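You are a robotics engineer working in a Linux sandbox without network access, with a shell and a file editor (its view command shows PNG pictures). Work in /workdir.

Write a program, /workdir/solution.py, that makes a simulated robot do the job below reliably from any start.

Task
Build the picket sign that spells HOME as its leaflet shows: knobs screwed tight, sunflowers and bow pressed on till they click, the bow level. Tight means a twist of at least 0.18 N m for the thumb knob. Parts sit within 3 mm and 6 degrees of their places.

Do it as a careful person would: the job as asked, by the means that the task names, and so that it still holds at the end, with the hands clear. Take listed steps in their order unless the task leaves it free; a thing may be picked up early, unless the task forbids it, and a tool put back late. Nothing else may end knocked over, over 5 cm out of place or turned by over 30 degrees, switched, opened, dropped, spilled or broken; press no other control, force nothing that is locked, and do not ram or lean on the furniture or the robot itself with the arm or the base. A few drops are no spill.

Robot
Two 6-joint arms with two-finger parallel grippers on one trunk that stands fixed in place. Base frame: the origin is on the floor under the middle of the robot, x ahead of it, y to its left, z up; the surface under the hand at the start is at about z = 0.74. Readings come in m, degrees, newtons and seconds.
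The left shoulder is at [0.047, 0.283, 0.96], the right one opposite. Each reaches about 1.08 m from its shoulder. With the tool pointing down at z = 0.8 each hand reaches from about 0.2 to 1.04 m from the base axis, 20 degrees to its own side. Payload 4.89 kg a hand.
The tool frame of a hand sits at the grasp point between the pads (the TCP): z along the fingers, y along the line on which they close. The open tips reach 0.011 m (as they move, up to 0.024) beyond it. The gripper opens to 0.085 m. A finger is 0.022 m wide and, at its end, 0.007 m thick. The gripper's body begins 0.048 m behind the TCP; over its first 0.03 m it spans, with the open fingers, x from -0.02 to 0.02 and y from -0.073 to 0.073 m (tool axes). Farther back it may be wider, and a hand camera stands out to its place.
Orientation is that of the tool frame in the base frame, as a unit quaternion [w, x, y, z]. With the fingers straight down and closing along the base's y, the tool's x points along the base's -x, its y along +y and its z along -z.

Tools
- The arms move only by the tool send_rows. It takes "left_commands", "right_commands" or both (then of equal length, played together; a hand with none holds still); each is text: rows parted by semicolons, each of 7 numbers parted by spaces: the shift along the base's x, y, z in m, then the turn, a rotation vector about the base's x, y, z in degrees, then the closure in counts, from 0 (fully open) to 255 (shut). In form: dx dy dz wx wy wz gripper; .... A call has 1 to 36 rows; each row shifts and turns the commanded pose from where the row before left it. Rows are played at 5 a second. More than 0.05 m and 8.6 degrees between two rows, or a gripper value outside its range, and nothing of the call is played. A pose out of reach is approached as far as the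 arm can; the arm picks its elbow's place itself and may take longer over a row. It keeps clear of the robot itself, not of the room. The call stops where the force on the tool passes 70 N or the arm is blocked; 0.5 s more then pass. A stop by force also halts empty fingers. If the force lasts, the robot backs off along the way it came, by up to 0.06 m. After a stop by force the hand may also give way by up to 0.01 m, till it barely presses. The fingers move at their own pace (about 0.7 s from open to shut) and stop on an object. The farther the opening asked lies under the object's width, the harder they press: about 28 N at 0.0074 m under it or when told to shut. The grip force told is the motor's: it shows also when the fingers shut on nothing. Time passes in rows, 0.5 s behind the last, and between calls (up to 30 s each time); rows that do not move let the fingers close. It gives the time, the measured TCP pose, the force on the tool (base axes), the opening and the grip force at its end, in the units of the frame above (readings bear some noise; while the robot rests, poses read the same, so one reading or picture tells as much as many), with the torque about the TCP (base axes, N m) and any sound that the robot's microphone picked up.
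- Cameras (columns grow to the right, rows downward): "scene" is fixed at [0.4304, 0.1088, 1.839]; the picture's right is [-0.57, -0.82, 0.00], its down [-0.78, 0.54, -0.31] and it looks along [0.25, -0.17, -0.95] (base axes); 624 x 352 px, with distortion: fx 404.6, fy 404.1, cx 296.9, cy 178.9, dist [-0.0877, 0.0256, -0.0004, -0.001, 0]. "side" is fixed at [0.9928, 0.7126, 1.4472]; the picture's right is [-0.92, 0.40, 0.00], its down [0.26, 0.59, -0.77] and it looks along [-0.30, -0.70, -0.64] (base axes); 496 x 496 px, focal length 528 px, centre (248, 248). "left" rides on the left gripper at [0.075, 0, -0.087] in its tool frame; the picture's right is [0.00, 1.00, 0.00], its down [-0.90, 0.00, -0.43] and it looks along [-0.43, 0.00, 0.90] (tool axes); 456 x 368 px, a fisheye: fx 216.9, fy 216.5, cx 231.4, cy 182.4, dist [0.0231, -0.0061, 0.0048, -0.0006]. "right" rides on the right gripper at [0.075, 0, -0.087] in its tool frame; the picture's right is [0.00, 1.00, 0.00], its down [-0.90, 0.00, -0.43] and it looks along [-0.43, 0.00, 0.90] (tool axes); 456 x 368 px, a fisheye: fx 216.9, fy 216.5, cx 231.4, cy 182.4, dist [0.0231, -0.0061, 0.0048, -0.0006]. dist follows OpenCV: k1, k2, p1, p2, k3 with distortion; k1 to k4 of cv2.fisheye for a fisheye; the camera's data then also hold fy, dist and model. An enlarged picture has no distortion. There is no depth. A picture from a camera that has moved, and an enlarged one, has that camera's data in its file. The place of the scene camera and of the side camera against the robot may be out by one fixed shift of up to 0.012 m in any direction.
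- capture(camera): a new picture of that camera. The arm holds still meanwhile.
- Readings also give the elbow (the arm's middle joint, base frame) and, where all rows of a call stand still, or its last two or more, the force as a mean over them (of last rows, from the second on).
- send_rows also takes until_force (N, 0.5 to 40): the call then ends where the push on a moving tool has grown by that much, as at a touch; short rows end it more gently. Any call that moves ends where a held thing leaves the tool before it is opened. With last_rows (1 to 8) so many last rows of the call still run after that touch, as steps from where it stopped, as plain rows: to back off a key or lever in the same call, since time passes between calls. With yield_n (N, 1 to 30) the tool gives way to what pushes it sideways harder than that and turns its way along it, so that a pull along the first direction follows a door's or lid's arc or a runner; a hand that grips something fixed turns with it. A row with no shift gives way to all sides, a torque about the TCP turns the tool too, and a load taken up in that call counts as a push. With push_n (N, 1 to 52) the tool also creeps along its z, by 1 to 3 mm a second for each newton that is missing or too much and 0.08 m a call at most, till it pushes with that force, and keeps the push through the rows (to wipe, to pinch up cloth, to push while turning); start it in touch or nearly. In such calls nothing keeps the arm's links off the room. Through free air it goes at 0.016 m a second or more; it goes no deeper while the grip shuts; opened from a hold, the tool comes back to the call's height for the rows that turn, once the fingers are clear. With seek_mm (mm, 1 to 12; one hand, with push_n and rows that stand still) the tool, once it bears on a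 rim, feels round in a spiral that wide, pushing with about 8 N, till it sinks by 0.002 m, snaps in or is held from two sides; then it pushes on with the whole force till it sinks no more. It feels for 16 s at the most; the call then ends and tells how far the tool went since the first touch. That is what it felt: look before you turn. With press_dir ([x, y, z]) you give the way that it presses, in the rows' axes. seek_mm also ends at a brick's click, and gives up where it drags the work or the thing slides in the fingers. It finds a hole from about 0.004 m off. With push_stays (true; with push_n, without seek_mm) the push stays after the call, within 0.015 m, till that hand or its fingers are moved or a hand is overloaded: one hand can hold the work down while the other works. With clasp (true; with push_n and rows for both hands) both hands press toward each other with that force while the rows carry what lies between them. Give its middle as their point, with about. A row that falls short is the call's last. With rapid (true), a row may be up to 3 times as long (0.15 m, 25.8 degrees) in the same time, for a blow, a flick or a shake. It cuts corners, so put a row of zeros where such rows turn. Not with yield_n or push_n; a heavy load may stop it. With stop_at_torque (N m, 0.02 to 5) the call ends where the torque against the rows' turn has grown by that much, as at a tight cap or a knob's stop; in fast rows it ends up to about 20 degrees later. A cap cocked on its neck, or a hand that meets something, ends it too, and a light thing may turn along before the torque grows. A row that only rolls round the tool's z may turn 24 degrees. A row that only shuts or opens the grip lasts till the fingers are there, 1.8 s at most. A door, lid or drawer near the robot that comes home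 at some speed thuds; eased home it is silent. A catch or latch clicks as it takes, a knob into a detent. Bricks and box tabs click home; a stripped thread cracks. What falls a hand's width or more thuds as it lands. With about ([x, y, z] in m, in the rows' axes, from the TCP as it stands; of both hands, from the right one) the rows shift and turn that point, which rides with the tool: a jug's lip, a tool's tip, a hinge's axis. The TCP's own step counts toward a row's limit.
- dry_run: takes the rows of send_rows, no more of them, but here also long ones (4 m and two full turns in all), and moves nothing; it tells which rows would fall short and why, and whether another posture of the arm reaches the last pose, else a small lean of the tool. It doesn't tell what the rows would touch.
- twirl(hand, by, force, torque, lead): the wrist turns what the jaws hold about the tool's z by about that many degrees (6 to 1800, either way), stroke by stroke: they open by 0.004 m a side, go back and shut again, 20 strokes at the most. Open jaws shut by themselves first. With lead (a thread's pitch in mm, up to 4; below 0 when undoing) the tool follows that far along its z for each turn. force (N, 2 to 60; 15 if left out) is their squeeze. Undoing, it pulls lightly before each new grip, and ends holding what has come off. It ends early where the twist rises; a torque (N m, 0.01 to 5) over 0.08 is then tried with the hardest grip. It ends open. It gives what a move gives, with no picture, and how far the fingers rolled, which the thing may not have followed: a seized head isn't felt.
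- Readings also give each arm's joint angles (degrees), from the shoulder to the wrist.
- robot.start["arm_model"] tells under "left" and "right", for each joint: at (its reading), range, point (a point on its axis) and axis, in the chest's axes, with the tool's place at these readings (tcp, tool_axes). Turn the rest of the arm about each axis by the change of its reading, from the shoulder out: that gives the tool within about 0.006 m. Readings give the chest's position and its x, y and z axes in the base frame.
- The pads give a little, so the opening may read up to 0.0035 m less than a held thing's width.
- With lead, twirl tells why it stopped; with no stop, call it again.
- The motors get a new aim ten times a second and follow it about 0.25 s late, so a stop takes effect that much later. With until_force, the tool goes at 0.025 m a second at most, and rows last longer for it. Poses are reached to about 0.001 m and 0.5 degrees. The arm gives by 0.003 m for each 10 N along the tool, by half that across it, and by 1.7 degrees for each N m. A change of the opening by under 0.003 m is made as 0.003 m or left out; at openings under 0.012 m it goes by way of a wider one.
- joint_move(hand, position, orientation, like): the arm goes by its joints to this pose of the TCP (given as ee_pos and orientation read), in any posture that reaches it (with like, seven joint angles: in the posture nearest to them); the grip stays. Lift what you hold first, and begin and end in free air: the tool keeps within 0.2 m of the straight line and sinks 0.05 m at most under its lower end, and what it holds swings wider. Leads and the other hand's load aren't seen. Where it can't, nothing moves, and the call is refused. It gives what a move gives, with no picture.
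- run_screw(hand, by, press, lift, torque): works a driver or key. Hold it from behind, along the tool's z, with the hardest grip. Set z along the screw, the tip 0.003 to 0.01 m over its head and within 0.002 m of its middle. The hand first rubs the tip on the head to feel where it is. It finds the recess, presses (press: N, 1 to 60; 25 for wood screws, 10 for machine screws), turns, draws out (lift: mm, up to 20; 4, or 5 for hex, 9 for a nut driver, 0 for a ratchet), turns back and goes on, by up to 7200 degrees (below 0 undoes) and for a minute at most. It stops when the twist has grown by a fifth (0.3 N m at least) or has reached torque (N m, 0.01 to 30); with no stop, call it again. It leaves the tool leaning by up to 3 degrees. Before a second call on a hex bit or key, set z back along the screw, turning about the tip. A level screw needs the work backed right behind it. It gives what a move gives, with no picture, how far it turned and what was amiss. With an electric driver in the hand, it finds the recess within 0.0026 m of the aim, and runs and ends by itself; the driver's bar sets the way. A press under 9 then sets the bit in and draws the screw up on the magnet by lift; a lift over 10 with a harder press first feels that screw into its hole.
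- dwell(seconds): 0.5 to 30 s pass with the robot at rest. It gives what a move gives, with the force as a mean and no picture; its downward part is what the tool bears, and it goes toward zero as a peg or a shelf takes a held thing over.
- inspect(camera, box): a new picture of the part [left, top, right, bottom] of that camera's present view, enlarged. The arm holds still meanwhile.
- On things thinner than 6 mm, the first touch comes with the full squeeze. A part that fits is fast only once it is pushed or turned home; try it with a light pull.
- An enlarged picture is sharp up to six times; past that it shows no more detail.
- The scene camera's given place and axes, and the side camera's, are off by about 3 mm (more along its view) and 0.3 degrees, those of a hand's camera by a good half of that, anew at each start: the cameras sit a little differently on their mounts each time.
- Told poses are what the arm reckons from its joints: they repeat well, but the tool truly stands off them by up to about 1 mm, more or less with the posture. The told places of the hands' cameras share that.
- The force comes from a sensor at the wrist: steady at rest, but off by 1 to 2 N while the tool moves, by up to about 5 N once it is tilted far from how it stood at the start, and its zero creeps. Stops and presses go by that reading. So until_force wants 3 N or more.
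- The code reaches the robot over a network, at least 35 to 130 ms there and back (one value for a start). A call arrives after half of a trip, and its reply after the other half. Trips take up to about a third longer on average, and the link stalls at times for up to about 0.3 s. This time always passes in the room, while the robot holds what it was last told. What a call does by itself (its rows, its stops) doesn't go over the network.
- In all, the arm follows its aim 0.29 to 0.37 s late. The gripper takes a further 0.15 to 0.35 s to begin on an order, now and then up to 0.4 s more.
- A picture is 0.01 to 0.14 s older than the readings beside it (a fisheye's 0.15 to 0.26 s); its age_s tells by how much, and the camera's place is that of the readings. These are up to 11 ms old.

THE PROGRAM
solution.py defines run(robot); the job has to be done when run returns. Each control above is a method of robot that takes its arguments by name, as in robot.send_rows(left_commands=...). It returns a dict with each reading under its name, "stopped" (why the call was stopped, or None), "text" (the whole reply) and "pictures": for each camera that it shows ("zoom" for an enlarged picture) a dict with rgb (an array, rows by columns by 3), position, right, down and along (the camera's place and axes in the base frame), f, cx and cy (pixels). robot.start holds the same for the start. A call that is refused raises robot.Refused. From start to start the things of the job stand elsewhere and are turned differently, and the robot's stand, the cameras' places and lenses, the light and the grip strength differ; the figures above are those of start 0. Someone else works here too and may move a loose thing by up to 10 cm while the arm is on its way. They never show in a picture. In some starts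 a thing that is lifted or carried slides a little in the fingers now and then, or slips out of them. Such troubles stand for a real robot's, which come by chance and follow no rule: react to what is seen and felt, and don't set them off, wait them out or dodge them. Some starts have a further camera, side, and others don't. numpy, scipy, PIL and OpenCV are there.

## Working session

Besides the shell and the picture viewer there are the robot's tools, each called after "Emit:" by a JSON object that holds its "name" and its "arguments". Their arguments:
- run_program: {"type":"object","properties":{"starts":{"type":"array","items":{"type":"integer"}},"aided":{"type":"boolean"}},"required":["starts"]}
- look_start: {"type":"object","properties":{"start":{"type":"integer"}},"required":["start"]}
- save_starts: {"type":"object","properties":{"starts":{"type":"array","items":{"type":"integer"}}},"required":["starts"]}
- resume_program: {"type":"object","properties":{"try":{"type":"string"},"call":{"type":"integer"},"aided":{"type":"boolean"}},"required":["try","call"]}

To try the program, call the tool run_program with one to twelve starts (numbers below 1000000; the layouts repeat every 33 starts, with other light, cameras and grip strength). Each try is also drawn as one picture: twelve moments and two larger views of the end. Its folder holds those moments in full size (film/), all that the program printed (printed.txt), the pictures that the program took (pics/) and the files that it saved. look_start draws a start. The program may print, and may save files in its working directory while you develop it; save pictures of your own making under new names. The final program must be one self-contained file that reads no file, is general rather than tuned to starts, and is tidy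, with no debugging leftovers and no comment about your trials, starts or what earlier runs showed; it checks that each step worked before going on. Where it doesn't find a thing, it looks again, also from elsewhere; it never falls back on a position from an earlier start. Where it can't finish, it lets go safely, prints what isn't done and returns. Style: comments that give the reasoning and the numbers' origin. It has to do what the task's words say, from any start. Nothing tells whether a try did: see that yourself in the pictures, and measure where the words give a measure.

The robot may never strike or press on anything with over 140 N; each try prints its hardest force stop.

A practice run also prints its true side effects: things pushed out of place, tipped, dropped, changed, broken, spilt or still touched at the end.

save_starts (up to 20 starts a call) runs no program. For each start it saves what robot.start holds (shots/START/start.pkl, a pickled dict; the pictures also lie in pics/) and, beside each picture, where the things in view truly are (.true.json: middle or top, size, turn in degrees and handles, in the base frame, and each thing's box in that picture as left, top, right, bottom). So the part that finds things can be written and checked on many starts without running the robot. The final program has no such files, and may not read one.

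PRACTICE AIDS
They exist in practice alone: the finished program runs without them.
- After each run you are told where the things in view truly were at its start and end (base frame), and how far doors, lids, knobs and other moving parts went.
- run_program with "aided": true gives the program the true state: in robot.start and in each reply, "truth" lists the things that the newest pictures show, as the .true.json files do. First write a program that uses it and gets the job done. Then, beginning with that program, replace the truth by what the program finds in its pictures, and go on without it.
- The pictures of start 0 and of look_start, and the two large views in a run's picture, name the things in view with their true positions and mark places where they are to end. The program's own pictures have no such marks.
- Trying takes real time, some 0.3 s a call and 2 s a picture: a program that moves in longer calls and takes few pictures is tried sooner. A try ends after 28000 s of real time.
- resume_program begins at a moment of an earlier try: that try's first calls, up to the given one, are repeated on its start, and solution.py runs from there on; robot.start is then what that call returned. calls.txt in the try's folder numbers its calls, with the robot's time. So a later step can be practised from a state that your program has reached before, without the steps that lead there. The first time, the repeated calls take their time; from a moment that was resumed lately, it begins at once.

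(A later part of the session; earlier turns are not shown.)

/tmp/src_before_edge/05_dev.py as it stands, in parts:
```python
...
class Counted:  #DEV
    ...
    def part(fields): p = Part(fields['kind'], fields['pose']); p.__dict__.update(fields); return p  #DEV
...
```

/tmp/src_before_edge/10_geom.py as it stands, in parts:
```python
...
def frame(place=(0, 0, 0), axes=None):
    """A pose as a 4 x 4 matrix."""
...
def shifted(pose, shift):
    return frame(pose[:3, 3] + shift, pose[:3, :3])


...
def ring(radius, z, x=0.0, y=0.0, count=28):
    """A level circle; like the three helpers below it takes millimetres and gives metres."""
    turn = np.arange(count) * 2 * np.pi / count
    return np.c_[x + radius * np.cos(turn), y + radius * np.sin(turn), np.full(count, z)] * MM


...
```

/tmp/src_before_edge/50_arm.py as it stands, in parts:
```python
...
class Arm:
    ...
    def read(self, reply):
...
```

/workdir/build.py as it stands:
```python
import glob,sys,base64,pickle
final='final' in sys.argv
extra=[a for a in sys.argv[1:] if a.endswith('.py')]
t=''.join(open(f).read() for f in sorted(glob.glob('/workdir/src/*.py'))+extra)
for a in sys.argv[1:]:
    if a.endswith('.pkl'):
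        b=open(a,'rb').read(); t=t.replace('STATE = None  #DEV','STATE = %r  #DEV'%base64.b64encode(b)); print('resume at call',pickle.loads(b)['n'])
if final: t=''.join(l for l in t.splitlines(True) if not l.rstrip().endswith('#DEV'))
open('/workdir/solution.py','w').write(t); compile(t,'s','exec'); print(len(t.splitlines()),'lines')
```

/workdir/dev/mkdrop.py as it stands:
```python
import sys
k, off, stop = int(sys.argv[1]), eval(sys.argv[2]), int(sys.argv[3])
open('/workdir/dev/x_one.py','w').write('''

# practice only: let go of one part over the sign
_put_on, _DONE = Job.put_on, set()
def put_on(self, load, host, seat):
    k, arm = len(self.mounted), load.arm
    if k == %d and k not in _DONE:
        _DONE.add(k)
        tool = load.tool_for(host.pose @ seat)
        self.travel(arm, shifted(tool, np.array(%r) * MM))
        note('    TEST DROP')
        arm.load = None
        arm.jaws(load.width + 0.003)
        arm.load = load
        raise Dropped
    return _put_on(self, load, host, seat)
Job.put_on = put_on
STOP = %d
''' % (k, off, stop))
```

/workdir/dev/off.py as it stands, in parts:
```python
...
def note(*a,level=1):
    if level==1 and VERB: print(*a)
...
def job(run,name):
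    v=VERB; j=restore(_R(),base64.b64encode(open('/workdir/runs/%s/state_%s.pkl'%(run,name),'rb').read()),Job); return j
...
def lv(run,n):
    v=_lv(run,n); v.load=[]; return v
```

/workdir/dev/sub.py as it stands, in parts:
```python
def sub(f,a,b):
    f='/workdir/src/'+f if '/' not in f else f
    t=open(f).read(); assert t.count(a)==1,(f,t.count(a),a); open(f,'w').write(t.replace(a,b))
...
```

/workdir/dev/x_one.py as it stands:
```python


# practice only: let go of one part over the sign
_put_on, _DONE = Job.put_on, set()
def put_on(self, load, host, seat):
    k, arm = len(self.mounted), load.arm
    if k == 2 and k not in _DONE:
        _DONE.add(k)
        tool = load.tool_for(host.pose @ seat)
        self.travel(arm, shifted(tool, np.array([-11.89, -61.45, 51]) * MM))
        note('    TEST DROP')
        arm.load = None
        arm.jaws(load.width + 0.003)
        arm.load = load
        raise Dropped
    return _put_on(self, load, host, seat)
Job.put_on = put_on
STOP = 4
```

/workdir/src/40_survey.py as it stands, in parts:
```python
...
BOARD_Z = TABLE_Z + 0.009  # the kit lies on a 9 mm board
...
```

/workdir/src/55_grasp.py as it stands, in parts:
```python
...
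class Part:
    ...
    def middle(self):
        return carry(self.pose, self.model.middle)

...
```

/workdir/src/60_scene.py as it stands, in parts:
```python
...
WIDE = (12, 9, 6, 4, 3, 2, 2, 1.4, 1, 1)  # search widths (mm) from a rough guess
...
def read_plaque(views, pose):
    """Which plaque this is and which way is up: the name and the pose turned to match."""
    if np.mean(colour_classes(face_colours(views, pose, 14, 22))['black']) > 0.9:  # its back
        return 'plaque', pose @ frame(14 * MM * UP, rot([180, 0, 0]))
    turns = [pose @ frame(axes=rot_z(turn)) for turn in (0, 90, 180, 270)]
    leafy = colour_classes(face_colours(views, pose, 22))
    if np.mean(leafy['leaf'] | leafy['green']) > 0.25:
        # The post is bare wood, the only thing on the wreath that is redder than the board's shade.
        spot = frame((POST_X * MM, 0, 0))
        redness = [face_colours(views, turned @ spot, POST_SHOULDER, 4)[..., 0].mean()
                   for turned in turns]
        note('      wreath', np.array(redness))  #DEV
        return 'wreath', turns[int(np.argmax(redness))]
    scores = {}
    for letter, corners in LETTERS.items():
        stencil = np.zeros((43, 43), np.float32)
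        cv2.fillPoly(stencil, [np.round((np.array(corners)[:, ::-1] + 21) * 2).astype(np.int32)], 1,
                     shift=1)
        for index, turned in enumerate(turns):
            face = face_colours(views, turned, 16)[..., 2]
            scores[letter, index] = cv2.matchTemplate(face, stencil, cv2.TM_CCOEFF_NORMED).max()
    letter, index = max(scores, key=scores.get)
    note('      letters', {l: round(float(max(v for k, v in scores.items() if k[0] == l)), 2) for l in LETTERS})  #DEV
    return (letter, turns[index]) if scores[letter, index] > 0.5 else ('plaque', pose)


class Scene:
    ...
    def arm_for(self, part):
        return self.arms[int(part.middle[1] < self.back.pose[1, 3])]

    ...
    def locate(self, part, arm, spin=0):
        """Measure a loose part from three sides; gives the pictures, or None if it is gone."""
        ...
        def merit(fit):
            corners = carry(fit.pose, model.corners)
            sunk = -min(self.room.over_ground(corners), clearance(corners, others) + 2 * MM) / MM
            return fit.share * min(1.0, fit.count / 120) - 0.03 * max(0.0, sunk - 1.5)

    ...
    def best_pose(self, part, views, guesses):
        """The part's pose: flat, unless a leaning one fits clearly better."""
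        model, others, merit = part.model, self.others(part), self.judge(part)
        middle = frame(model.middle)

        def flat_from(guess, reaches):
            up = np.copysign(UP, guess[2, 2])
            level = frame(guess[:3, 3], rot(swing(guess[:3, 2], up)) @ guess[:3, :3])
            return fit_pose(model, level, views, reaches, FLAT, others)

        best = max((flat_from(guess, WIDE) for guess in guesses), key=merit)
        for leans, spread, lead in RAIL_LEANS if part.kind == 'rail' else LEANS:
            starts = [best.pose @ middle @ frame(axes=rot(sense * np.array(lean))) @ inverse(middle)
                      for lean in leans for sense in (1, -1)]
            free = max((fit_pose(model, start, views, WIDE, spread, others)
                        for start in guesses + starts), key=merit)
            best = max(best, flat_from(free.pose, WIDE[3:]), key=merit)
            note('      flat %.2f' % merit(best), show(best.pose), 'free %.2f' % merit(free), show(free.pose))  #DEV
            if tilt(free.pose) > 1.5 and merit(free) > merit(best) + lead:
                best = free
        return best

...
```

View /workdir/dev/t.png

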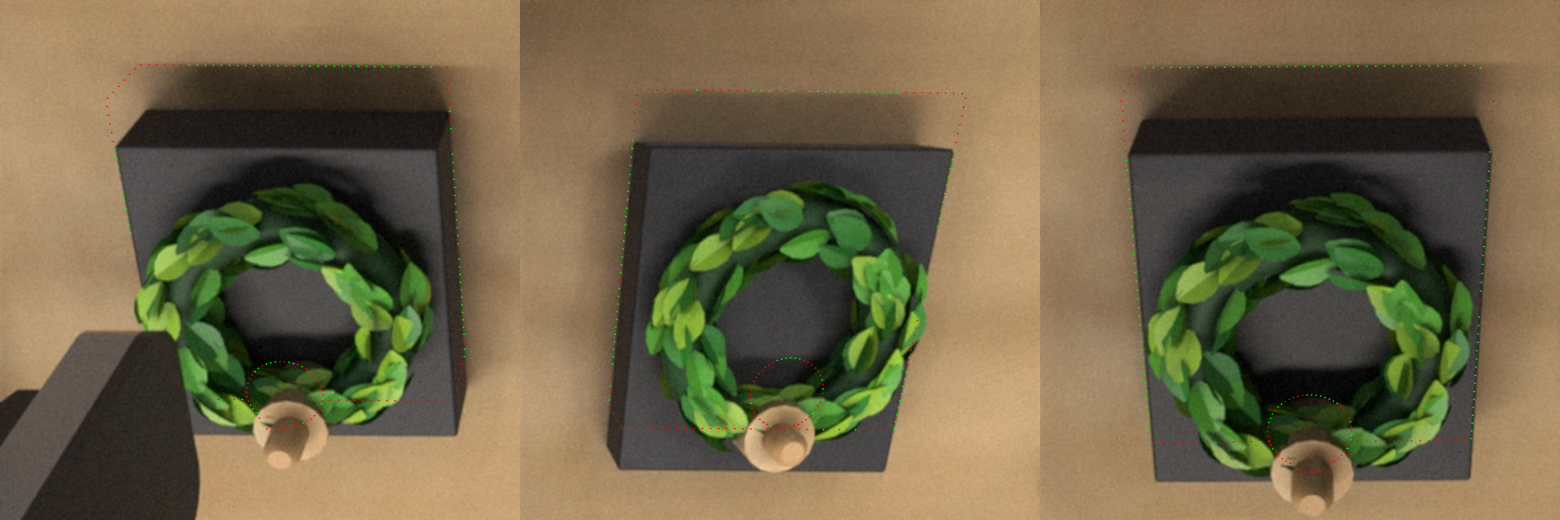

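```bash
cd /workdir; cat > /tmp/e5.py <<'EOF'
exec(open('/workdir/dev/sub.py').read())
sub('60_scene.py','''        best = max((flat_from(guess, WIDE) for guess in guesses), key=merit)
''','''        best = max((flat_from(guess, WIDE) for guess in guesses), key=merit)
        if merit(best) < 0.66:  # the wide search may have taken a shadow's edge for the part's
            beside = [flat_from(shifted(best.pose, step), WIDE[3:]) for step in ring(7, 0, count=8)]
            note('      beside %.2f %.2f' % (merit(best), max(map(merit, beside))))  #DEV
            best = max([best] + beside, key=lambda fit: merit(fit) + 0.1 * (fit is best))
''')
EOF
python3 /tmp/e5.py; cat > /tmp/t6.py <<'EOF'
exec(open('/workdir/dev/off.py').read())
j=job('034_start118','15'); part=min((p for p in j.loose if p.kind=='plaque'),key=lambda p:np.linalg.norm(p.middle[:2]-[.855,.33])); part.name='wreath'
part.pose=frame([.676,.147,BOARD_Z]); vs=[lv('037_start118',n) for n in (7,8,9)]
arm=j.arm_for(part); j.overlook=lambda *a: vs[0]; j.travel=lambda *a: 0; it=iter(vs[1:]); arm.picture=lambda *a: next(it)
j.locate(part,arm)
EOF
python3 /tmp/t6.py; (timeout 560 python3 dev/relocate.py 026 '[0,2,4,5,15]' > /tmp/r1.txt &); timeout 560 python3 dev/relocate.py 027 '[1,3,4,5,15]'; sleep 5; cat /tmp/r1.txt
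```

```text
    refind [(0.8, [3.0, -1.0], 0.0, 'plaque')]
      beside 0.50 0.78
      flat 0.78 [681.21 147.2  749.42] tilt 0.04 head -0.42 free 0.79 [681.21 147.18 749.43] tilt 0.42 head -0.45
      wreath [ 0.0266 -0.4313 -0.6473 -0.4543]
      flat 0.80 [681.19 147.2  749.35] tilt 0.02 head -0.43 free 0.80 [681.19 147.2  749.35] tilt 0.06 head -0.43
      shows 8 covered 0.98 share 0.81
      shows 9 covered 0.95 share 0.93
  located wreath [681.19 147.2  749.35] tilt 0.02 head -0.43 share 0.80 views 7 
027_start100 gree:0.0/-0 gree:0.0/0 rail:0.1/0 rail:0.0/-0 wrea:0.1/-0
027_start101 gree:0.1/0 gree:0.1/0 rail:0.1/-0 rail:0.0/-0 wrea:0.0/0
027_start103 gree:0.0/-0 gree:0.0/-0 rail:0.0/-0 rail:0.0/0 wrea:0.1/0
027_start105 gree:0.0/-0 gree:0.1/-0 rail:0.1/0 rail:0.1/-0 wrea:0.1/0
027_start107 gree:0.1/0 gree:0.0/-0 rail:0.1/-0 rail:0.1/-0 wrea:0.1/-0
027_start79 gree:0.1/0 gree:0.0/0 rail:0.0/-0 rail:0.1/-0 wrea:0.1/-0
027_start80 gree:0.0/0 gree:0.1/0 rail:0.0/0 rail:0.1/0 wrea:0.1/-0
027_start81 gree:0.1/-0 gree:0.0/0 rail:0.0/0 rail:0.0/-0 wrea:0.0/-0
027_start82 gree:0.1/0 gree:0.1/-0 rail:0.1/-0 rail:0.0/0 wrea:0.0/-0
027_start83 gree:0.0/0 gree:0.0/0 rail:0.0/-0 rail:0.0/-0 wrea:0.1/-0
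027_start84 gree:0.0/0 gree:0.0/0 rail:0.0/0 rail:0.1/-0 wrea:0.0/0
027_start85 gree:0.0/-0 gree:0.1/-0 rail:0.0/-0 rail:0.0/0 wrea:0.1/-0
026_start67 whit:0.0/0 whit:0.0/0 rail:0.0/0 rail:0.0/-0 wrea:0.1/0
026_start68 whit:0.0/-0 whit:0.1/0 rail:0.1/-0 rail:0.0/0 wrea:0.0/0
026_start69 whit:0.0/0 whit:0.1/0 rail:0.0/0 rail:0.1/0 wrea:0.0/-0
026_start70 whit:0.1/0 whit:0.0/0 rail:0.1/0 rail:0.1/-0 wrea:0.1/-0
026_start71 whit:0.1/0 whit:0.1/-0 rail:0.0/0 rail:0.0/-0 wrea:0.0/0
026_start72 whit:0.1/-0 whit:0.0/0 rail:0.1/-0 rail:0.1/-0 wrea:0.0/0
026_start73 whit:0.0/-0 whit:0.0/-0 rail:0.1/0 rail:0.0/-0 wrea:0.1/-0
026_start74 whit:0.1/-0 whit:0.1/-0 rail:0.0/-0 rail:0.1/0 wrea:0.0/0
026_start75 whit:0.1/0 whit:0.0/-0 rail:0.1/0 rail:0.0/-0 wrea:0.1/-0
026_start76 whit:0.1/0 whit:0.0/-0 rail:0.1/0 rail:0.1/-0 wrea:0.0/0
026_start77 whit:0.0/0 whit:0.1/0 rail:0.1/-0 rail:0.1/-0 wrea:0.1/0
026_start78 whit:0.0/0 whit:0.0/-0 rail:0.0/0 rail:0.1/0 wrea:0.0/0
```

```bash
cd /workdir; cat > /tmp/e6.py <<'EOF'
exec(open('/workdir/dev/sub.py').read())
sub('60_scene.py','''        # The post is bare wood, the only thing on the wreath that is redder than the board's shade.
''','''        # The post is bare wood, redder by about 0.4 than the leaves at the other three places.
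''')
sub('60_scene.py','''        return 'wreath', turns[int(np.argmax(redness))]
''','''        second, best = np.argsort(redness)[-2:]
        return 'wreath' if redness[best] > redness[second] + 0.1 else 'plaque', turns[best]
''')
EOF
python3 /tmp/e6.py; python3 dev/mkdrop.py 14 '[39.2,39.89,55.02]' 15; python3 build.py dev/x_one.py runs/028_start99/state_14.pkl
```

```text
resume at call 881
2505 lines
```

Emit:
{"name": "resume_program", "arguments": {"try": "028_start99", "call": 881}}

```text
start 99: the program ran to its end; ended at 2045 s after 262 calls; force stops 0; side effects: none; picture: runs/039_start99/film.png
truly, at the start (base frame, m): sign back middle [0.7, -0.015, 0.769], turned -90.0 degrees; white picket middle [0.646, 0.37, 0.765], turned -90.0 degrees; green picket middle [0.646, 0.285, 0.765], turned -90.0 degrees; white picket middle [0.647, -0.315, 0.765], turned -90.0 degrees; green picket middle [0.647, -0.4, 0.765], turned -90.0 degrees; cross rail middle [0.547, -0.015, 0.761], turned -90.0 degrees; cross rail middle [0.85, -0.015, 0.761], turned -90.0 degrees; letter h plaque middle [0.877, 0.279, 0.757], turned 34.0 degrees; wreath plaque middle [0.82, 0.37, 0.765], turned -90.0 degrees; letter m plaque middle [0.843, -0.289, 0.757], turned -79.0 degrees; letter e plaque middle [0.901, -0.382, 0.753], turned -111.0 degrees; thumb knob middle [0.546, 0.159, 0.758], turned -160.0 degrees; sunflower button middle [0.69, 0.195, 0.759], turned -90.0 degrees; thumb knob middle [0.613, 0.221, 0.758], turned -156.0 degrees; sunflower button middle [0.755, 0.195, 0.759], turned -90.0 degrees; thumb knob middle [0.538, -0.21, 0.758], turned -124.0 degrees
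truly, at the end (base frame, m): sign back middle [0.698, -0.013, 0.769], turned -91.0 degrees; white picket middle [0.698, 0.085, 0.771], turned -91.0 degrees; green picket middle [0.696, 0.02, 0.771], turned -91.0 degrees; white picket middle [0.696, -0.046, 0.771], turned -91.0 degrees; green picket middle [0.694, -0.112, 0.771], turned -91.0 degrees; cross rail middle [0.622, -0.012, 0.776], turned -91.0 degrees; cross rail middle [0.746, -0.014, 0.776], turned -91.0 degrees; letter h plaque middle [0.687, 0.085, 0.78], turned 89.0 degrees; wreath plaque middle [0.82, 0.37, 0.765], turned -90.0 degrees; letter m plaque middle [0.843, -0.289, 0.757], turned -79.0 degrees; letter e plaque middle [0.902, -0.382, 0.753], turned -110.0 degrees; thumb knob middle [0.624, 0.087, 0.79], turned 171.0 degrees; sunflower button middle [0.623, 0.021, 0.792], turned -91.0 degrees; thumb knob middle [0.748, 0.085, 0.79], turned -176.0 degrees; sunflower button middle [0.747, 0.019, 0.792], turned -91.0 degrees; thumb knob middle [0.621, -0.111, 0.79], turned -146.0 degrees
Not mounted: wreath, M, E, bow
```

```bash
cd /workdir; cut -c1-170 runs/039_start99/log.txt | grep "located\|plan\|EDGE\|DROP\|MISS"; cp -r src /tmp/src_edge1; python3 build.py dev/x_drops.py
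```

```text
  located H [876.5 279.2 748.9] tilt 14.2 head -58.44 share 0.92 views 0 
  plan direct left (0, 50, 0, 0, [-0.0, -0.0, 0.0]) pitch 0 open 66 cost 1.0 goal [686.   86.5 772. ] tilt 0.0 head -0.84
    TEST DROP
    DROPPED at [725.3 125.5 827.1] tilt 0.2 head -0.76 1853.6
  located plaque [731.2 179.8 765.7] tilt 180.0 head -5.33 share 0.82 views 6 
  plan RESTAGE left (90, 56, 0, 0, [-0.0, 0.0, -2.0]) pitch -135 open 72 cost 40.2 goal [617.7 198.6 773.8] tilt 90.0 head -30.84
    EDGE? bar 0.30 ['1.42 [617.7 198.6 774.2] tilt 89.6 head -30.63', '1.32 [617.7 198.6 774.2] tilt 89.6 head -30.63']
  located plaque [617.7 198.6 774.2] tilt 89.6 head -30.63 share 0.93 views 13 
  plan RESTAGE left (90, 56, 0, 0, [-0.0, -0.0, 0.0]) pitch -60 open 72 cost 7.1 goal [677.7 197.7 763.3] tilt 35.0 head -30.84
  located H [675.1 193.7 749.3] tilt 0.3 head -30.79 share 0.92 views 20 
  plan direct left (0, 50, 0, 0, [-0.0, -0.0, 0.0]) pitch 0 open 66 cost 0.2 goal [686.   86.5 772. ] tilt 0.0 head -0.84
2514 lines
```

Emit:
{"name": "run_program", "arguments": {"starts": [132,133,134,135,136,137,138,139]}}

```text
start 132: the program ran to its end; ended at 2408 s after 1475 calls; force stops 0; side effects: none; picture: runs/040_start132/film.png
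truly, at the start (base frame, m): sign back middle [0.7, -0.015, 0.769], turned -90.0 degrees; white picket middle [0.646, 0.37, 0.765], turned -90.0 degrees; green picket middle [0.646, 0.285, 0.765], turned -90.0 degrees; white picket middle [0.647, -0.315, 0.765], turned -90.0 degrees; green picket middle [0.647, -0.4, 0.765], turned -90.0 degrees; cross rail middle [0.547, -0.015, 0.761], turned -90.0 degrees; cross rail middle [0.85, -0.015, 0.761], turned -90.0 degrees; letter h plaque middle [0.877, 0.279, 0.757], turned 34.0 degrees; wreath plaque middle [0.82, 0.37, 0.765], turned -90.0 degrees; letter m plaque middle [0.843, -0.289, 0.757], turned -79.0 degrees; letter e plaque middle [0.901, -0.382, 0.753], turned -111.0 degrees; thumb knob middle [0.546, 0.159, 0.758], turned -160.0 degrees; sunflower button middle [0.69, 0.195, 0.759], turned -90.0 degrees; thumb knob middle [0.613, 0.221, 0.758], turned -156.0 degrees; sunflower button middle [0.755, 0.195, 0.759], turned -90.0 degrees; thumb knob middle [0.538, -0.21, 0.758], turned -124.0 degrees
truly, at the end (base frame, m): sign back middle [0.699, -0.013, 0.769], turned -90.0 degrees; white picket middle [0.699, 0.087, 0.771], turned -90.0 degrees; green picket middle [0.698, 0.02, 0.771], turned -90.0 degrees; white picket middle [0.698, -0.046, 0.771], turned -91.0 degrees; green picket middle [0.697, -0.111, 0.771], turned -90.0 degrees; cross rail middle [0.624, -0.012, 0.776], turned -91.0 degrees; cross rail middle [0.748, -0.014, 0.776], turned -91.0 degrees; letter h plaque middle [0.687, 0.087, 0.78], turned 90.0 degrees; wreath plaque middle [0.687, 0.021, 0.788], turned -90.0 degrees; letter m plaque middle [0.686, -0.045, 0.78], turned -91.0 degrees; letter e plaque middle [0.686, -0.111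, 0.78], turned -91.0 degrees; thumb knob middle [0.624, 0.087, 0.79], turned 175.0 degrees; sunflower button middle [0.624, 0.021, 0.792], turned -91.0 degrees; thumb knob middle [0.748, 0.086, 0.79], turned -169.0 degrees; sunflower button middle [0.748, 0.02, 0.792], turned -91.0 degrees; thumb knob middle [0.623, -0.111, 0.79], turned -148.0 degrees
The sign is finished.

start 133: the program ran to its end; ended at 2199 s after 1204 calls; force stops 0; side effects: none; picture: runs/040_start133/film.png
truly, at the start (base frame, m): sign back middle [0.647, 0.021, 0.769], turned -90.0 degrees; white picket middle [0.598, 0.424, 0.765], turned 82.0 degrees; green picket middle [0.607, 0.324, 0.765], turned -98.0 degrees; white picket middle [0.593, -0.279, 0.765], turned -90.0 degrees; green picket middle [0.692, -0.398, 0.761], turned -86.0 degrees; cross rail middle [0.493, 0.021, 0.761], turned -90.0 degrees; cross rail middle [0.796, 0.021, 0.761], turned -90.0 degrees; letter h plaque middle [0.766, 0.321, 0.757], turned -90.0 degrees; wreath plaque middle [0.766, 0.406, 0.765], turned -90.0 degrees; letter m plaque middle [0.869, -0.224, 0.748], turned -88.0 degrees; letter e plaque middle [0.894, -0.36, 0.748], turned 109.0 degrees; thumb knob middle [0.487, 0.191, 0.758], turned -173.0 degrees; sunflower button middle [0.62, 0.203, 0.759], turned 75.0 degrees; thumb knob middle [0.571, 0.231, 0.758], turned -90.0 degrees; sunflower button middle [0.691, 0.247, 0.759], turned -12.0 degrees; thumb knob middle [0.606, -0.174, 0.758], turned 158.0 degrees
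truly, at the end (base frame, m): sign back middle [0.647, 0.023, 0.769], turned -90.0 degrees; white picket middle [0.646, 0.122, 0.771], turned -90.0 degrees; green picket middle [0.645, 0.056, 0.771], turned -90.0 degrees; white picket middle [0.645, -0.01, 0.771], turned -90.0 degrees; green picket middle [0.645, -0.076, 0.771], turned -90.0 degrees; cross rail middle [0.571, 0.023, 0.776], turned -90.0 degrees; cross rail middle [0.696, 0.023, 0.776], turned -90.0 degrees; letter h plaque middle [0.634, 0.122, 0.78], turned -90.0 degrees; wreath plaque middle [0.633, 0.056, 0.788], turned -90.0 degrees; letter m plaque middle [0.634, -0.01, 0.78], turned -90.0 degrees; letter e plaque middle [0.634, -0.077, 0.78], turned -90.0 degrees; thumb knob middle [0.571, 0.122, 0.79], turned 169.0 degrees; sunflower button middle [0.695, 0.056, 0.792], turned 75.0 degrees; thumb knob middle [0.695, 0.122, 0.79], turned -109.0 degrees; sunflower button middle [0.571, 0.056, 0.792], turned -12.0 degrees; thumb knob middle [0.695, -0.076, 0.79], turned 137.0 degrees
The sign is finished.

start 134: the program ran to its end; ended at 2547 s after 1643 calls; force stops 1, the hardest at 70 N; side effects: none; picture: runs/040_start134/film.png
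truly, at the start (base frame, m): sign back middle [0.75, -0.065, 0.769], turned -90.0 degrees; white picket middle [0.696, 0.32, 0.765], turned -90.0 degrees; green picket middle [0.696, 0.235, 0.765], turned -90.0 degrees; white picket middle [0.696, -0.365, 0.765], turned -90.0 degrees; green picket middle [0.7, -0.499, 0.759], turned 71.0 degrees; cross rail middle [0.597, -0.065, 0.761], turned -90.0 degrees; cross rail middle [0.9, -0.065, 0.761], turned -90.0 degrees; letter h plaque middle [0.908, 0.228, 0.757], turned -88.0 degrees; wreath plaque middle [0.87, 0.32, 0.765], turned -90.0 degrees; letter m plaque middle [0.933, -0.271, 0.755], turned 177.0 degrees; letter e plaque middle [0.967, -0.376, 0.748], turned 178.0 degrees; thumb knob middle [0.607, 0.126, 0.758], turned -102.0 degrees; sunflower button middle [0.74, 0.145, 0.759], turned -90.0 degrees; thumb knob middle [0.574, 0.173, 0.758], turned -88.0 degrees; sunflower button middle [0.658, 0.141, 0.759], turned 83.0 degrees; thumb knob middle [0.597, -0.26, 0.758], turned -67.0 degrees
truly, at the end (base frame, m): sign back middle [0.749, -0.063, 0.769], turned -90.0 degrees; white picket middle [0.748, 0.036, 0.771], turned -90.0 degrees; green picket middle [0.747, -0.031, 0.771], turned -90.0 degrees; white picket middle [0.747, -0.096, 0.771], turned -90.0 degrees; green picket middle [0.746, -0.163, 0.771], turned -90.0 degrees; cross rail middle [0.673, -0.063, 0.776], turned -90.0 degrees; cross rail middle [0.797, -0.063, 0.776], turned -90.0 degrees; letter h plaque middle [0.736, 0.037, 0.78], turned -91.0 degrees; wreath plaque middle [0.735, -0.031, 0.788], turned -91.0 degrees; letter m plaque middle [0.735, -0.095, 0.78], turned -90.0 degrees; letter e plaque middle [0.734, -0.163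, 0.78], turned -90.0 degrees; thumb knob middle [0.798, 0.036, 0.79], turned -122.0 degrees; sunflower button middle [0.798, -0.03, 0.792], turned -90.0 degrees; thumb knob middle [0.674, 0.036, 0.79], turned -108.0 degrees; sunflower button middle [0.674, -0.03, 0.792], turned 82.0 degrees; thumb knob middle [0.673, -0.162, 0.79], turned -84.0 degrees
The sign is finished.

start 135: the program ran to its end; ended at 2097 s after 1019 calls; force stops 0; side effects: none; picture: runs/040_start135/film.png
truly, at the start (base frame, m): sign back middle [0.7, -0.015, 0.769], turned -90.0 degrees; white picket middle [0.646, 0.37, 0.765], turned -90.0 degrees; green picket middle [0.646, 0.285, 0.765], turned -90.0 degrees; white picket middle [0.647, -0.315, 0.765], turned -90.0 degrees; green picket middle [0.769, -0.443, 0.757], turned -59.0 degrees; cross rail middle [0.547, -0.015, 0.761], turned -90.0 degrees; cross rail middle [0.85, -0.015, 0.761], turned -90.0 degrees; letter h plaque middle [0.82, 0.285, 0.757], turned -90.0 degrees; wreath plaque middle [0.799, 0.382, 0.765], turned 13.0 degrees; letter m plaque middle [0.957, -0.291, 0.748], turned -67.0 degrees; letter e plaque middle [0.841, -0.29, 0.757], turned -126.0 degrees; thumb knob middle [0.626, 0.164, 0.758], turned 75.0 degrees; sunflower button middle [0.69, 0.195, 0.759], turned -90.0 degrees; thumb knob middle [0.516, 0.213, 0.758], turned 157.0 degrees; sunflower button middle [0.747, 0.219, 0.759], turned -38.0 degrees; thumb knob middle [0.528, -0.217, 0.758], turned -104.0 degrees
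truly, at the end (base frame, m): sign back middle [0.699, -0.013, 0.769], turned -91.0 degrees; white picket middle [0.698, 0.085, 0.771], turned -91.0 degrees; green picket middle [0.698, 0.019, 0.771], turned -91.0 degrees; white picket middle [0.697, -0.046, 0.771], turned -91.0 degrees; green picket middle [0.696, -0.113, 0.771], turned -91.0 degrees; cross rail middle [0.623, -0.013, 0.776], turned -91.0 degrees; cross rail middle [0.748, -0.014, 0.776], turned -91.0 degrees; letter h plaque middle [0.687, 0.085, 0.78], turned -91.0 degrees; wreath plaque middle [0.686, 0.02, 0.788], turned -91.0 degrees; letter m plaque middle [0.685, -0.046, 0.78], turned -91.0 degrees; letter e plaque middle [0.684, -0.112, 0.78], turned -91.0 degrees; thumb knob middle [0.748, 0.085, 0.79], turned 44.0 degrees; sunflower button middle [0.748, 0.019, 0.792], turned -91.0 degrees; thumb knob middle [0.624, 0.086, 0.79], turned 136.0 degrees; sunflower button middle [0.624, 0.02, 0.792], turned -40.0 degrees; thumb knob middle [0.746, -0.113, 0.79], turned -132.0 degrees
The sign is finished.

start 136: the program ran to its end; ended at 2170 s after 1142 calls; force stops 0; side effects: none; picture: runs/040_start136/film.png
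truly, at the start (base frame, m): sign back middle [0.7, 0.035, 0.769], turned -90.0 degrees; white picket middle [0.608, 0.431, 0.765], turned 80.0 degrees; green picket middle [0.646, 0.335, 0.765], turned -90.0 degrees; white picket middle [0.703, -0.259, 0.765], turned -103.0 degrees; green picket middle [0.72, -0.37, 0.765], turned -84.0 degrees; cross rail middle [0.547, 0.035, 0.761], turned -90.0 degrees; cross rail middle [0.85, 0.035, 0.761], turned -90.0 degrees; letter h plaque middle [0.82, 0.335, 0.757], turned -90.0 degrees; wreath plaque middle [0.855, 0.42, 0.765], turned -62.0 degrees; letter m plaque middle [0.886, -0.366, 0.755], turned -81.0 degrees; letter e plaque middle [1.026, -0.207, 0.748], turned -26.0 degrees; thumb knob middle [0.557, 0.256, 0.758], turned -2.0 degrees; sunflower button middle [0.696, 0.253, 0.759], turned -4.0 degrees; thumb knob middle [0.55, 0.212, 0.758], turned -26.0 degrees; sunflower button middle [0.755, 0.245, 0.759], turned -90.0 degrees; thumb knob middle [0.523, -0.15, 0.758], turned 71.0 degrees
truly, at the end (base frame, m): sign back middle [0.699, 0.038, 0.769], turned -91.0 degrees; white picket middle [0.699, 0.137, 0.771], turned -91.0 degrees; green picket middle [0.698, 0.071, 0.771], turned -91.0 degrees; white picket middle [0.697, 0.005, 0.771], turned -91.0 degrees; green picket middle [0.696, -0.061, 0.771], turned -91.0 degrees; cross rail middle [0.625, 0.04, 0.776], turned -91.0 degrees; cross rail middle [0.748, 0.038, 0.776], turned -91.0 degrees; letter h plaque middle [0.687, 0.137, 0.78], turned -91.0 degrees; wreath plaque middle [0.687, 0.071, 0.788], turned -91.0 degrees; letter m plaque middle [0.686, 0.005, 0.78], turned -91.0 degrees; letter e plaque middle [0.684, -0.061, 0.78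], turned -91.0 degrees; thumb knob middle [0.626, 0.138, 0.79], turned -31.0 degrees; sunflower button middle [0.624, 0.072, 0.792], turned -5.0 degrees; thumb knob middle [0.749, 0.136, 0.79], turned -42.0 degrees; sunflower button middle [0.748, 0.07, 0.792], turned -91.0 degrees; thumb knob middle [0.622, -0.06, 0.79], turned 41.0 degrees
The sign is finished.

start 137: the program ran to its end; ended at 2516 s after 1465 calls; force stops 0; side effects: none; picture: runs/040_start137/film.png
truly, at the start (base frame, m): sign back middle [0.6, -0.015, 0.769], turned -90.0 degrees; white picket middle [0.546, 0.37, 0.765], turned -90.0 degrees; green picket middle [0.546, 0.285, 0.765], turned -90.0 degrees; white picket middle [0.547, -0.315, 0.765], turned -90.0 degrees; green picket middle [0.541, -0.449, 0.758], turned -124.0 degrees; cross rail middle [0.447, -0.015, 0.761], turned -90.0 degrees; cross rail middle [0.75, -0.015, 0.761], turned -90.0 degrees; letter h plaque middle [0.773, 0.294, 0.757], turned 139.0 degrees; wreath plaque middle [0.72, 0.37, 0.765], turned -90.0 degrees; letter m plaque middle [0.829, -0.293, 0.748], turned -63.0 degrees; letter e plaque middle [0.82, -0.406, 0.748], turned -56.0 degrees; thumb knob middle [0.471, 0.21, 0.758], turned 175.0 degrees; sunflower button middle [0.419, 0.225, 0.759], turned 4.0 degrees; thumb knob middle [0.565, 0.214, 0.758], turned 35.0 degrees; sunflower button middle [0.655, 0.195, 0.759], turned -90.0 degrees; thumb knob middle [0.435, -0.236, 0.758], turned 143.0 degrees
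truly, at the end (base frame, m): sign back middle [0.598, -0.014, 0.769], turned -90.0 degrees; white picket middle [0.596, 0.085, 0.771], turned -90.0 degrees; green picket middle [0.597, 0.019, 0.771], turned -90.0 degrees; white picket middle [0.596, -0.047, 0.771], turned -90.0 degrees; green picket middle [0.597, -0.113, 0.771], turned -90.0 degrees; cross rail middle [0.523, -0.014, 0.776], turned -90.0 degrees; cross rail middle [0.647, -0.015, 0.776], turned -90.0 degrees; letter h plaque middle [0.585, 0.085, 0.78], turned 90.0 degrees; wreath plaque middle [0.585, 0.019, 0.788], turned -90.0 degrees; letter m plaque middle [0.584, -0.047, 0.78], turned -90.0 degrees; letter e plaque middle [0.585, -0.113, 0.78], turned -90.0 degrees; thumb knob middle [0.523, 0.085, 0.79], turned 148.0 degrees; sunflower button middle [0.523, 0.019, 0.792], turned 4.0 degrees; thumb knob middle [0.647, 0.085, 0.79], turned 13.0 degrees; sunflower button middle [0.647, 0.019, 0.792], turned -91.0 degrees; thumb knob middle [0.522, -0.113, 0.79], turned 117.0 degrees
The sign is finished.

start 138: the program ran to its end; ended at 2801 s after 1825 calls; force stops 0; side effects: none; picture: runs/040_start138/film.png
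truly, at the start (base frame, m): sign back middle [0.7, -0.015, 0.769], turned -90.0 degrees; white picket middle [0.663, 0.373, 0.765], turned 90.0 degrees; green picket middle [0.647, 0.285, 0.765], turned -90.0 degrees; white picket middle [0.646, -0.315, 0.765], turned -90.0 degrees; green picket middle [0.646, -0.4, 0.765], turned -90.0 degrees; cross rail middle [0.547, -0.015, 0.761], turned -90.0 degrees; cross rail middle [0.85, -0.015, 0.761], turned -90.0 degrees; letter h plaque middle [0.82, 0.285, 0.757], turned -90.0 degrees; wreath plaque middle [0.88, 0.38, 0.764], turned 142.0 degrees; letter m plaque middle [0.823, -0.224, 0.757], turned 152.0 degrees; letter e plaque middle [0.888, -0.424, 0.755], turned 44.0 degrees; thumb knob middle [0.507, 0.278, 0.753], turned 176.0 degrees; sunflower button middle [0.628, 0.171, 0.759], turned 5.0 degrees; thumb knob middle [0.55, 0.228, 0.758], turned 100.0 degrees; sunflower button middle [0.755, 0.195, 0.759], turned -90.0 degrees; thumb knob middle [0.537, -0.206, 0.758], turned 85.0 degrees
truly, at the end (base frame, m): sign back middle [0.699, -0.015, 0.769], turned -90.0 degrees; white picket middle [0.698, 0.084, 0.771], turned -90.0 degrees; green picket middle [0.697, 0.017, 0.771], turned -90.0 degrees; white picket middle [0.698, -0.048, 0.771], turned -90.0 degrees; green picket middle [0.697, -0.115, 0.771], turned -90.0 degrees; cross rail middle [0.625, -0.016, 0.776], turned -90.0 degrees; cross rail middle [0.748, -0.016, 0.776], turned -90.0 degrees; letter h plaque middle [0.687, 0.084, 0.78], turned -91.0 degrees; wreath plaque middle [0.685, 0.017, 0.788], turned -91.0 degrees; letter m plaque middle [0.686, -0.048, 0.78], turned -90.0 degrees; letter e plaque middle [0.686, -0.114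, 0.78], turned -90.0 degrees; thumb knob middle [0.624, 0.084, 0.79], turned 163.0 degrees; sunflower button middle [0.624, 0.018, 0.792], turned 10.0 degrees; thumb knob middle [0.748, 0.084, 0.79], turned 79.0 degrees; sunflower button middle [0.748, 0.018, 0.792], turned -91.0 degrees; thumb knob middle [0.624, -0.114, 0.79], turned 57.0 degrees
The sign is finished.

start 139: the program ran to its end; ended at 2457 s after 1197 calls; force stops 0; side effects: none; picture: runs/040_start139/film.png
truly, at the start (base frame, m): sign back middle [0.65, -0.015, 0.769], turned -90.0 degrees; white picket middle [0.596, 0.37, 0.765], turned -90.0 degrees; green picket middle [0.596, 0.285, 0.765], turned -90.0 degrees; white picket middle [0.597, -0.315, 0.765], turned -90.0 degrees; green picket middle [0.597, -0.4, 0.765], turned -90.0 degrees; cross rail middle [0.497, -0.015, 0.761], turned -90.0 degrees; cross rail middle [0.8, -0.015, 0.761], turned -90.0 degrees; letter h plaque middle [0.77, 0.285, 0.757], turned -90.0 degrees; wreath plaque middle [0.77, 0.37, 0.765], turned -90.0 degrees; letter m plaque middle [0.889, -0.267, 0.748], turned 40.0 degrees; letter e plaque middle [0.809, -0.438, 0.757], turned -147.0 degrees; thumb knob middle [0.641, 0.228, 0.758], turned 59.0 degrees; sunflower button middle [0.634, 0.171, 0.759], turned 132.0 degrees; thumb knob middle [0.575, 0.195, 0.758], turned -90.0 degrees; sunflower button middle [0.704, 0.221, 0.759], turned -176.0 degrees; thumb knob middle [0.474, -0.229, 0.758], turned 136.0 degrees
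truly, at the end (base frame, m): sign back middle [0.649, -0.013, 0.769], turned -90.0 degrees; white picket middle [0.648, 0.086, 0.771], turned -90.0 degrees; green picket middle [0.647, 0.02, 0.771], turned -90.0 degrees; white picket middle [0.647, -0.046, 0.771], turned -90.0 degrees; green picket middle [0.646, -0.113, 0.771], turned -90.0 degrees; cross rail middle [0.574, -0.013, 0.776], turned -90.0 degrees; cross rail middle [0.698, -0.014, 0.776], turned -90.0 degrees; letter h plaque middle [0.637, 0.085, 0.78], turned -90.0 degrees; wreath plaque middle [0.636, 0.019, 0.788], turned -90.0 degrees; letter m plaque middle [0.636, -0.047, 0.78], turned -90.0 degrees; letter e plaque middle [0.635, -0.112, 0.78], turned -90.0 degrees; thumb knob middle [0.698, 0.086, 0.79], turned 74.0 degrees; sunflower button middle [0.697, 0.02, 0.792], turned 134.0 degrees; thumb knob middle [0.574, 0.087, 0.79], turned -108.0 degrees; sunflower button middle [0.573, 0.021, 0.792], turned -175.0 degrees; thumb knob middle [0.573, -0.111, 0.79], turned 119.0 degrees
The sign is finished.
```

```bash
cd /workdir; cat dev/ev.sh; grep -c "TEST DROP" runs/040*/log.txt | tr '\n' ' '; grep -n -i "force\b.*stop\|stopped\|70" runs/040_start134/calls.txt | grep -v "^[0-9]*:[0-9]* [0-9.]* s [a-z_]*$" | head; sh dev/ev.sh 040_start134 150 70
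```

```text
for d in /workdir/runs/$1*; do echo "== $(basename $d)"; awk '/^STEP/{s=$0; next} /[A-Z]{4,}/{if(s){print substr(s,1,40); s=""} print}' $d/log.txt | cut -c1-${2:-170} | uniq -c | sed 's/^ *1 //' | head -${3:-40}; done
runs/040_start132/log.txt:6 runs/040_start133/log.txt:8 runs/040_start134/log.txt:5 runs/040_start135/log.txt:7 runs/040_start136/log.txt:7 runs/040_start137/log.txt:9 runs/040_start138/log.txt:11 runs/040_start139/log.txt:9 == 040_start134
STEP 1 green picket (0, 33.0, 0) t 141.2
    DROPPED at [737.5  23.8 833.4] tilt 0.4 head -0.05 174.8
    WRONG WIDTH
STEP 2 white picket (0, -33.0, 0) t 273.
    TEST DROP [ 1.83  1.91 34.95]
    DROPPED at [738.6 -94.6 798.2] tilt 0.2 head -0.37 313.6
    EDGE? bar 0.53 ['1.30 [737.6 -96.5 786.3] tilt 62.2 head 0.51', '1.30 [737.6 -96.5 786.3] tilt 62.2 head 0.51']
  plan RESTAGE right (270, 15.6, 0, 0, [0.0, -0.0, 0.0]) pitch 30 open 32 cost 9.7 goal [ 684. -364.  757.] tilt 0.0 head 0.00
STEP 3 green picket (0, -99.0, 0) t 434.
  plan RESTAGE right (270, 15.6, 0, 0, [0.0, -0.0, 0.0]) pitch 10 open 32 cost 5.8 goal [ 684. -364.  757.] tilt 0.0 head 0.00
STEP 6 knob (62.0, 99.0, 18.0) t 624.1
    TEST DROP [-63.08  30.16  33.  ]
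    DROPPED at [735.7  64.5 814.5] tilt 0.2 head 0.06 661.5
  plan RESTAGE left (270, 27.2, 0, 0, [-0.1, -0.0, -4.0]) pitch -140 open 43 cost 42.4 goal [607.1 116.  763.9] tilt 95.0 head 179.94
  plan RESTAGE left (0, 27.2, 0, 0, [-0.0, 0.0, -0.0]) pitch -70 open 35 cost 10.5 goal [607.1 116.  753.4] tilt 25.0 head 89.94
    MOVED
STEP 8 knob (62.0, -99.0, 18.0) t 1281.4
    DROPPED at [ 710.8 -214.1  828. ] tilt 0.3 head -0.94 1314.7
STEP 14 H (0, 99.0, 9.0) t 1981.5
    TEST DROP [34.2  38.2  55.03]
    DROPPED at [770.7  74.9 827.4] tilt 0.1 head -0.16 2019.0
STEP 15 wreath (0, 33.0, 9.0) t 2071.2
    TEST DROP [-0.79  0.68 25.83]
    DROPPED at [735.6 -28.9 798. ] tilt 0.2 head -0.02 2107.7
STEP 16 M (0, -33.0, 9.0) t 2158.5
    TEST DROP [ 15.53 -13.49  57.01]
    DROPPED at [ 752.6 -107.9  829.5] tilt 0.2 head -0.30 2204.7
  plan RESTAGE right (0, 50, 0, 0, [0.0, -0.0, 0.0]) pitch 30 open 66 cost 6.6 goal [ 724.2 -271.3  751.4] tilt 5.0 head 89.57
    WRONG WIDTH
STEP 17 E (0, -99.0, 9.0) t 2327.4
    DROPPED at [ 834.2 -253.6  829.4] tilt 0.6 head -33.10 2355.3
STEP 18 bow (18.0, 33.0, 34.7) t 2406.8
  plan RESTAGE left (270, 11.4, 0, 0, [0.0, -0.0, 0.0]) pitch -20 open 27 cost 2.7 goal [757.7 147.2 749. ] tilt 0.0 head 89.48
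```

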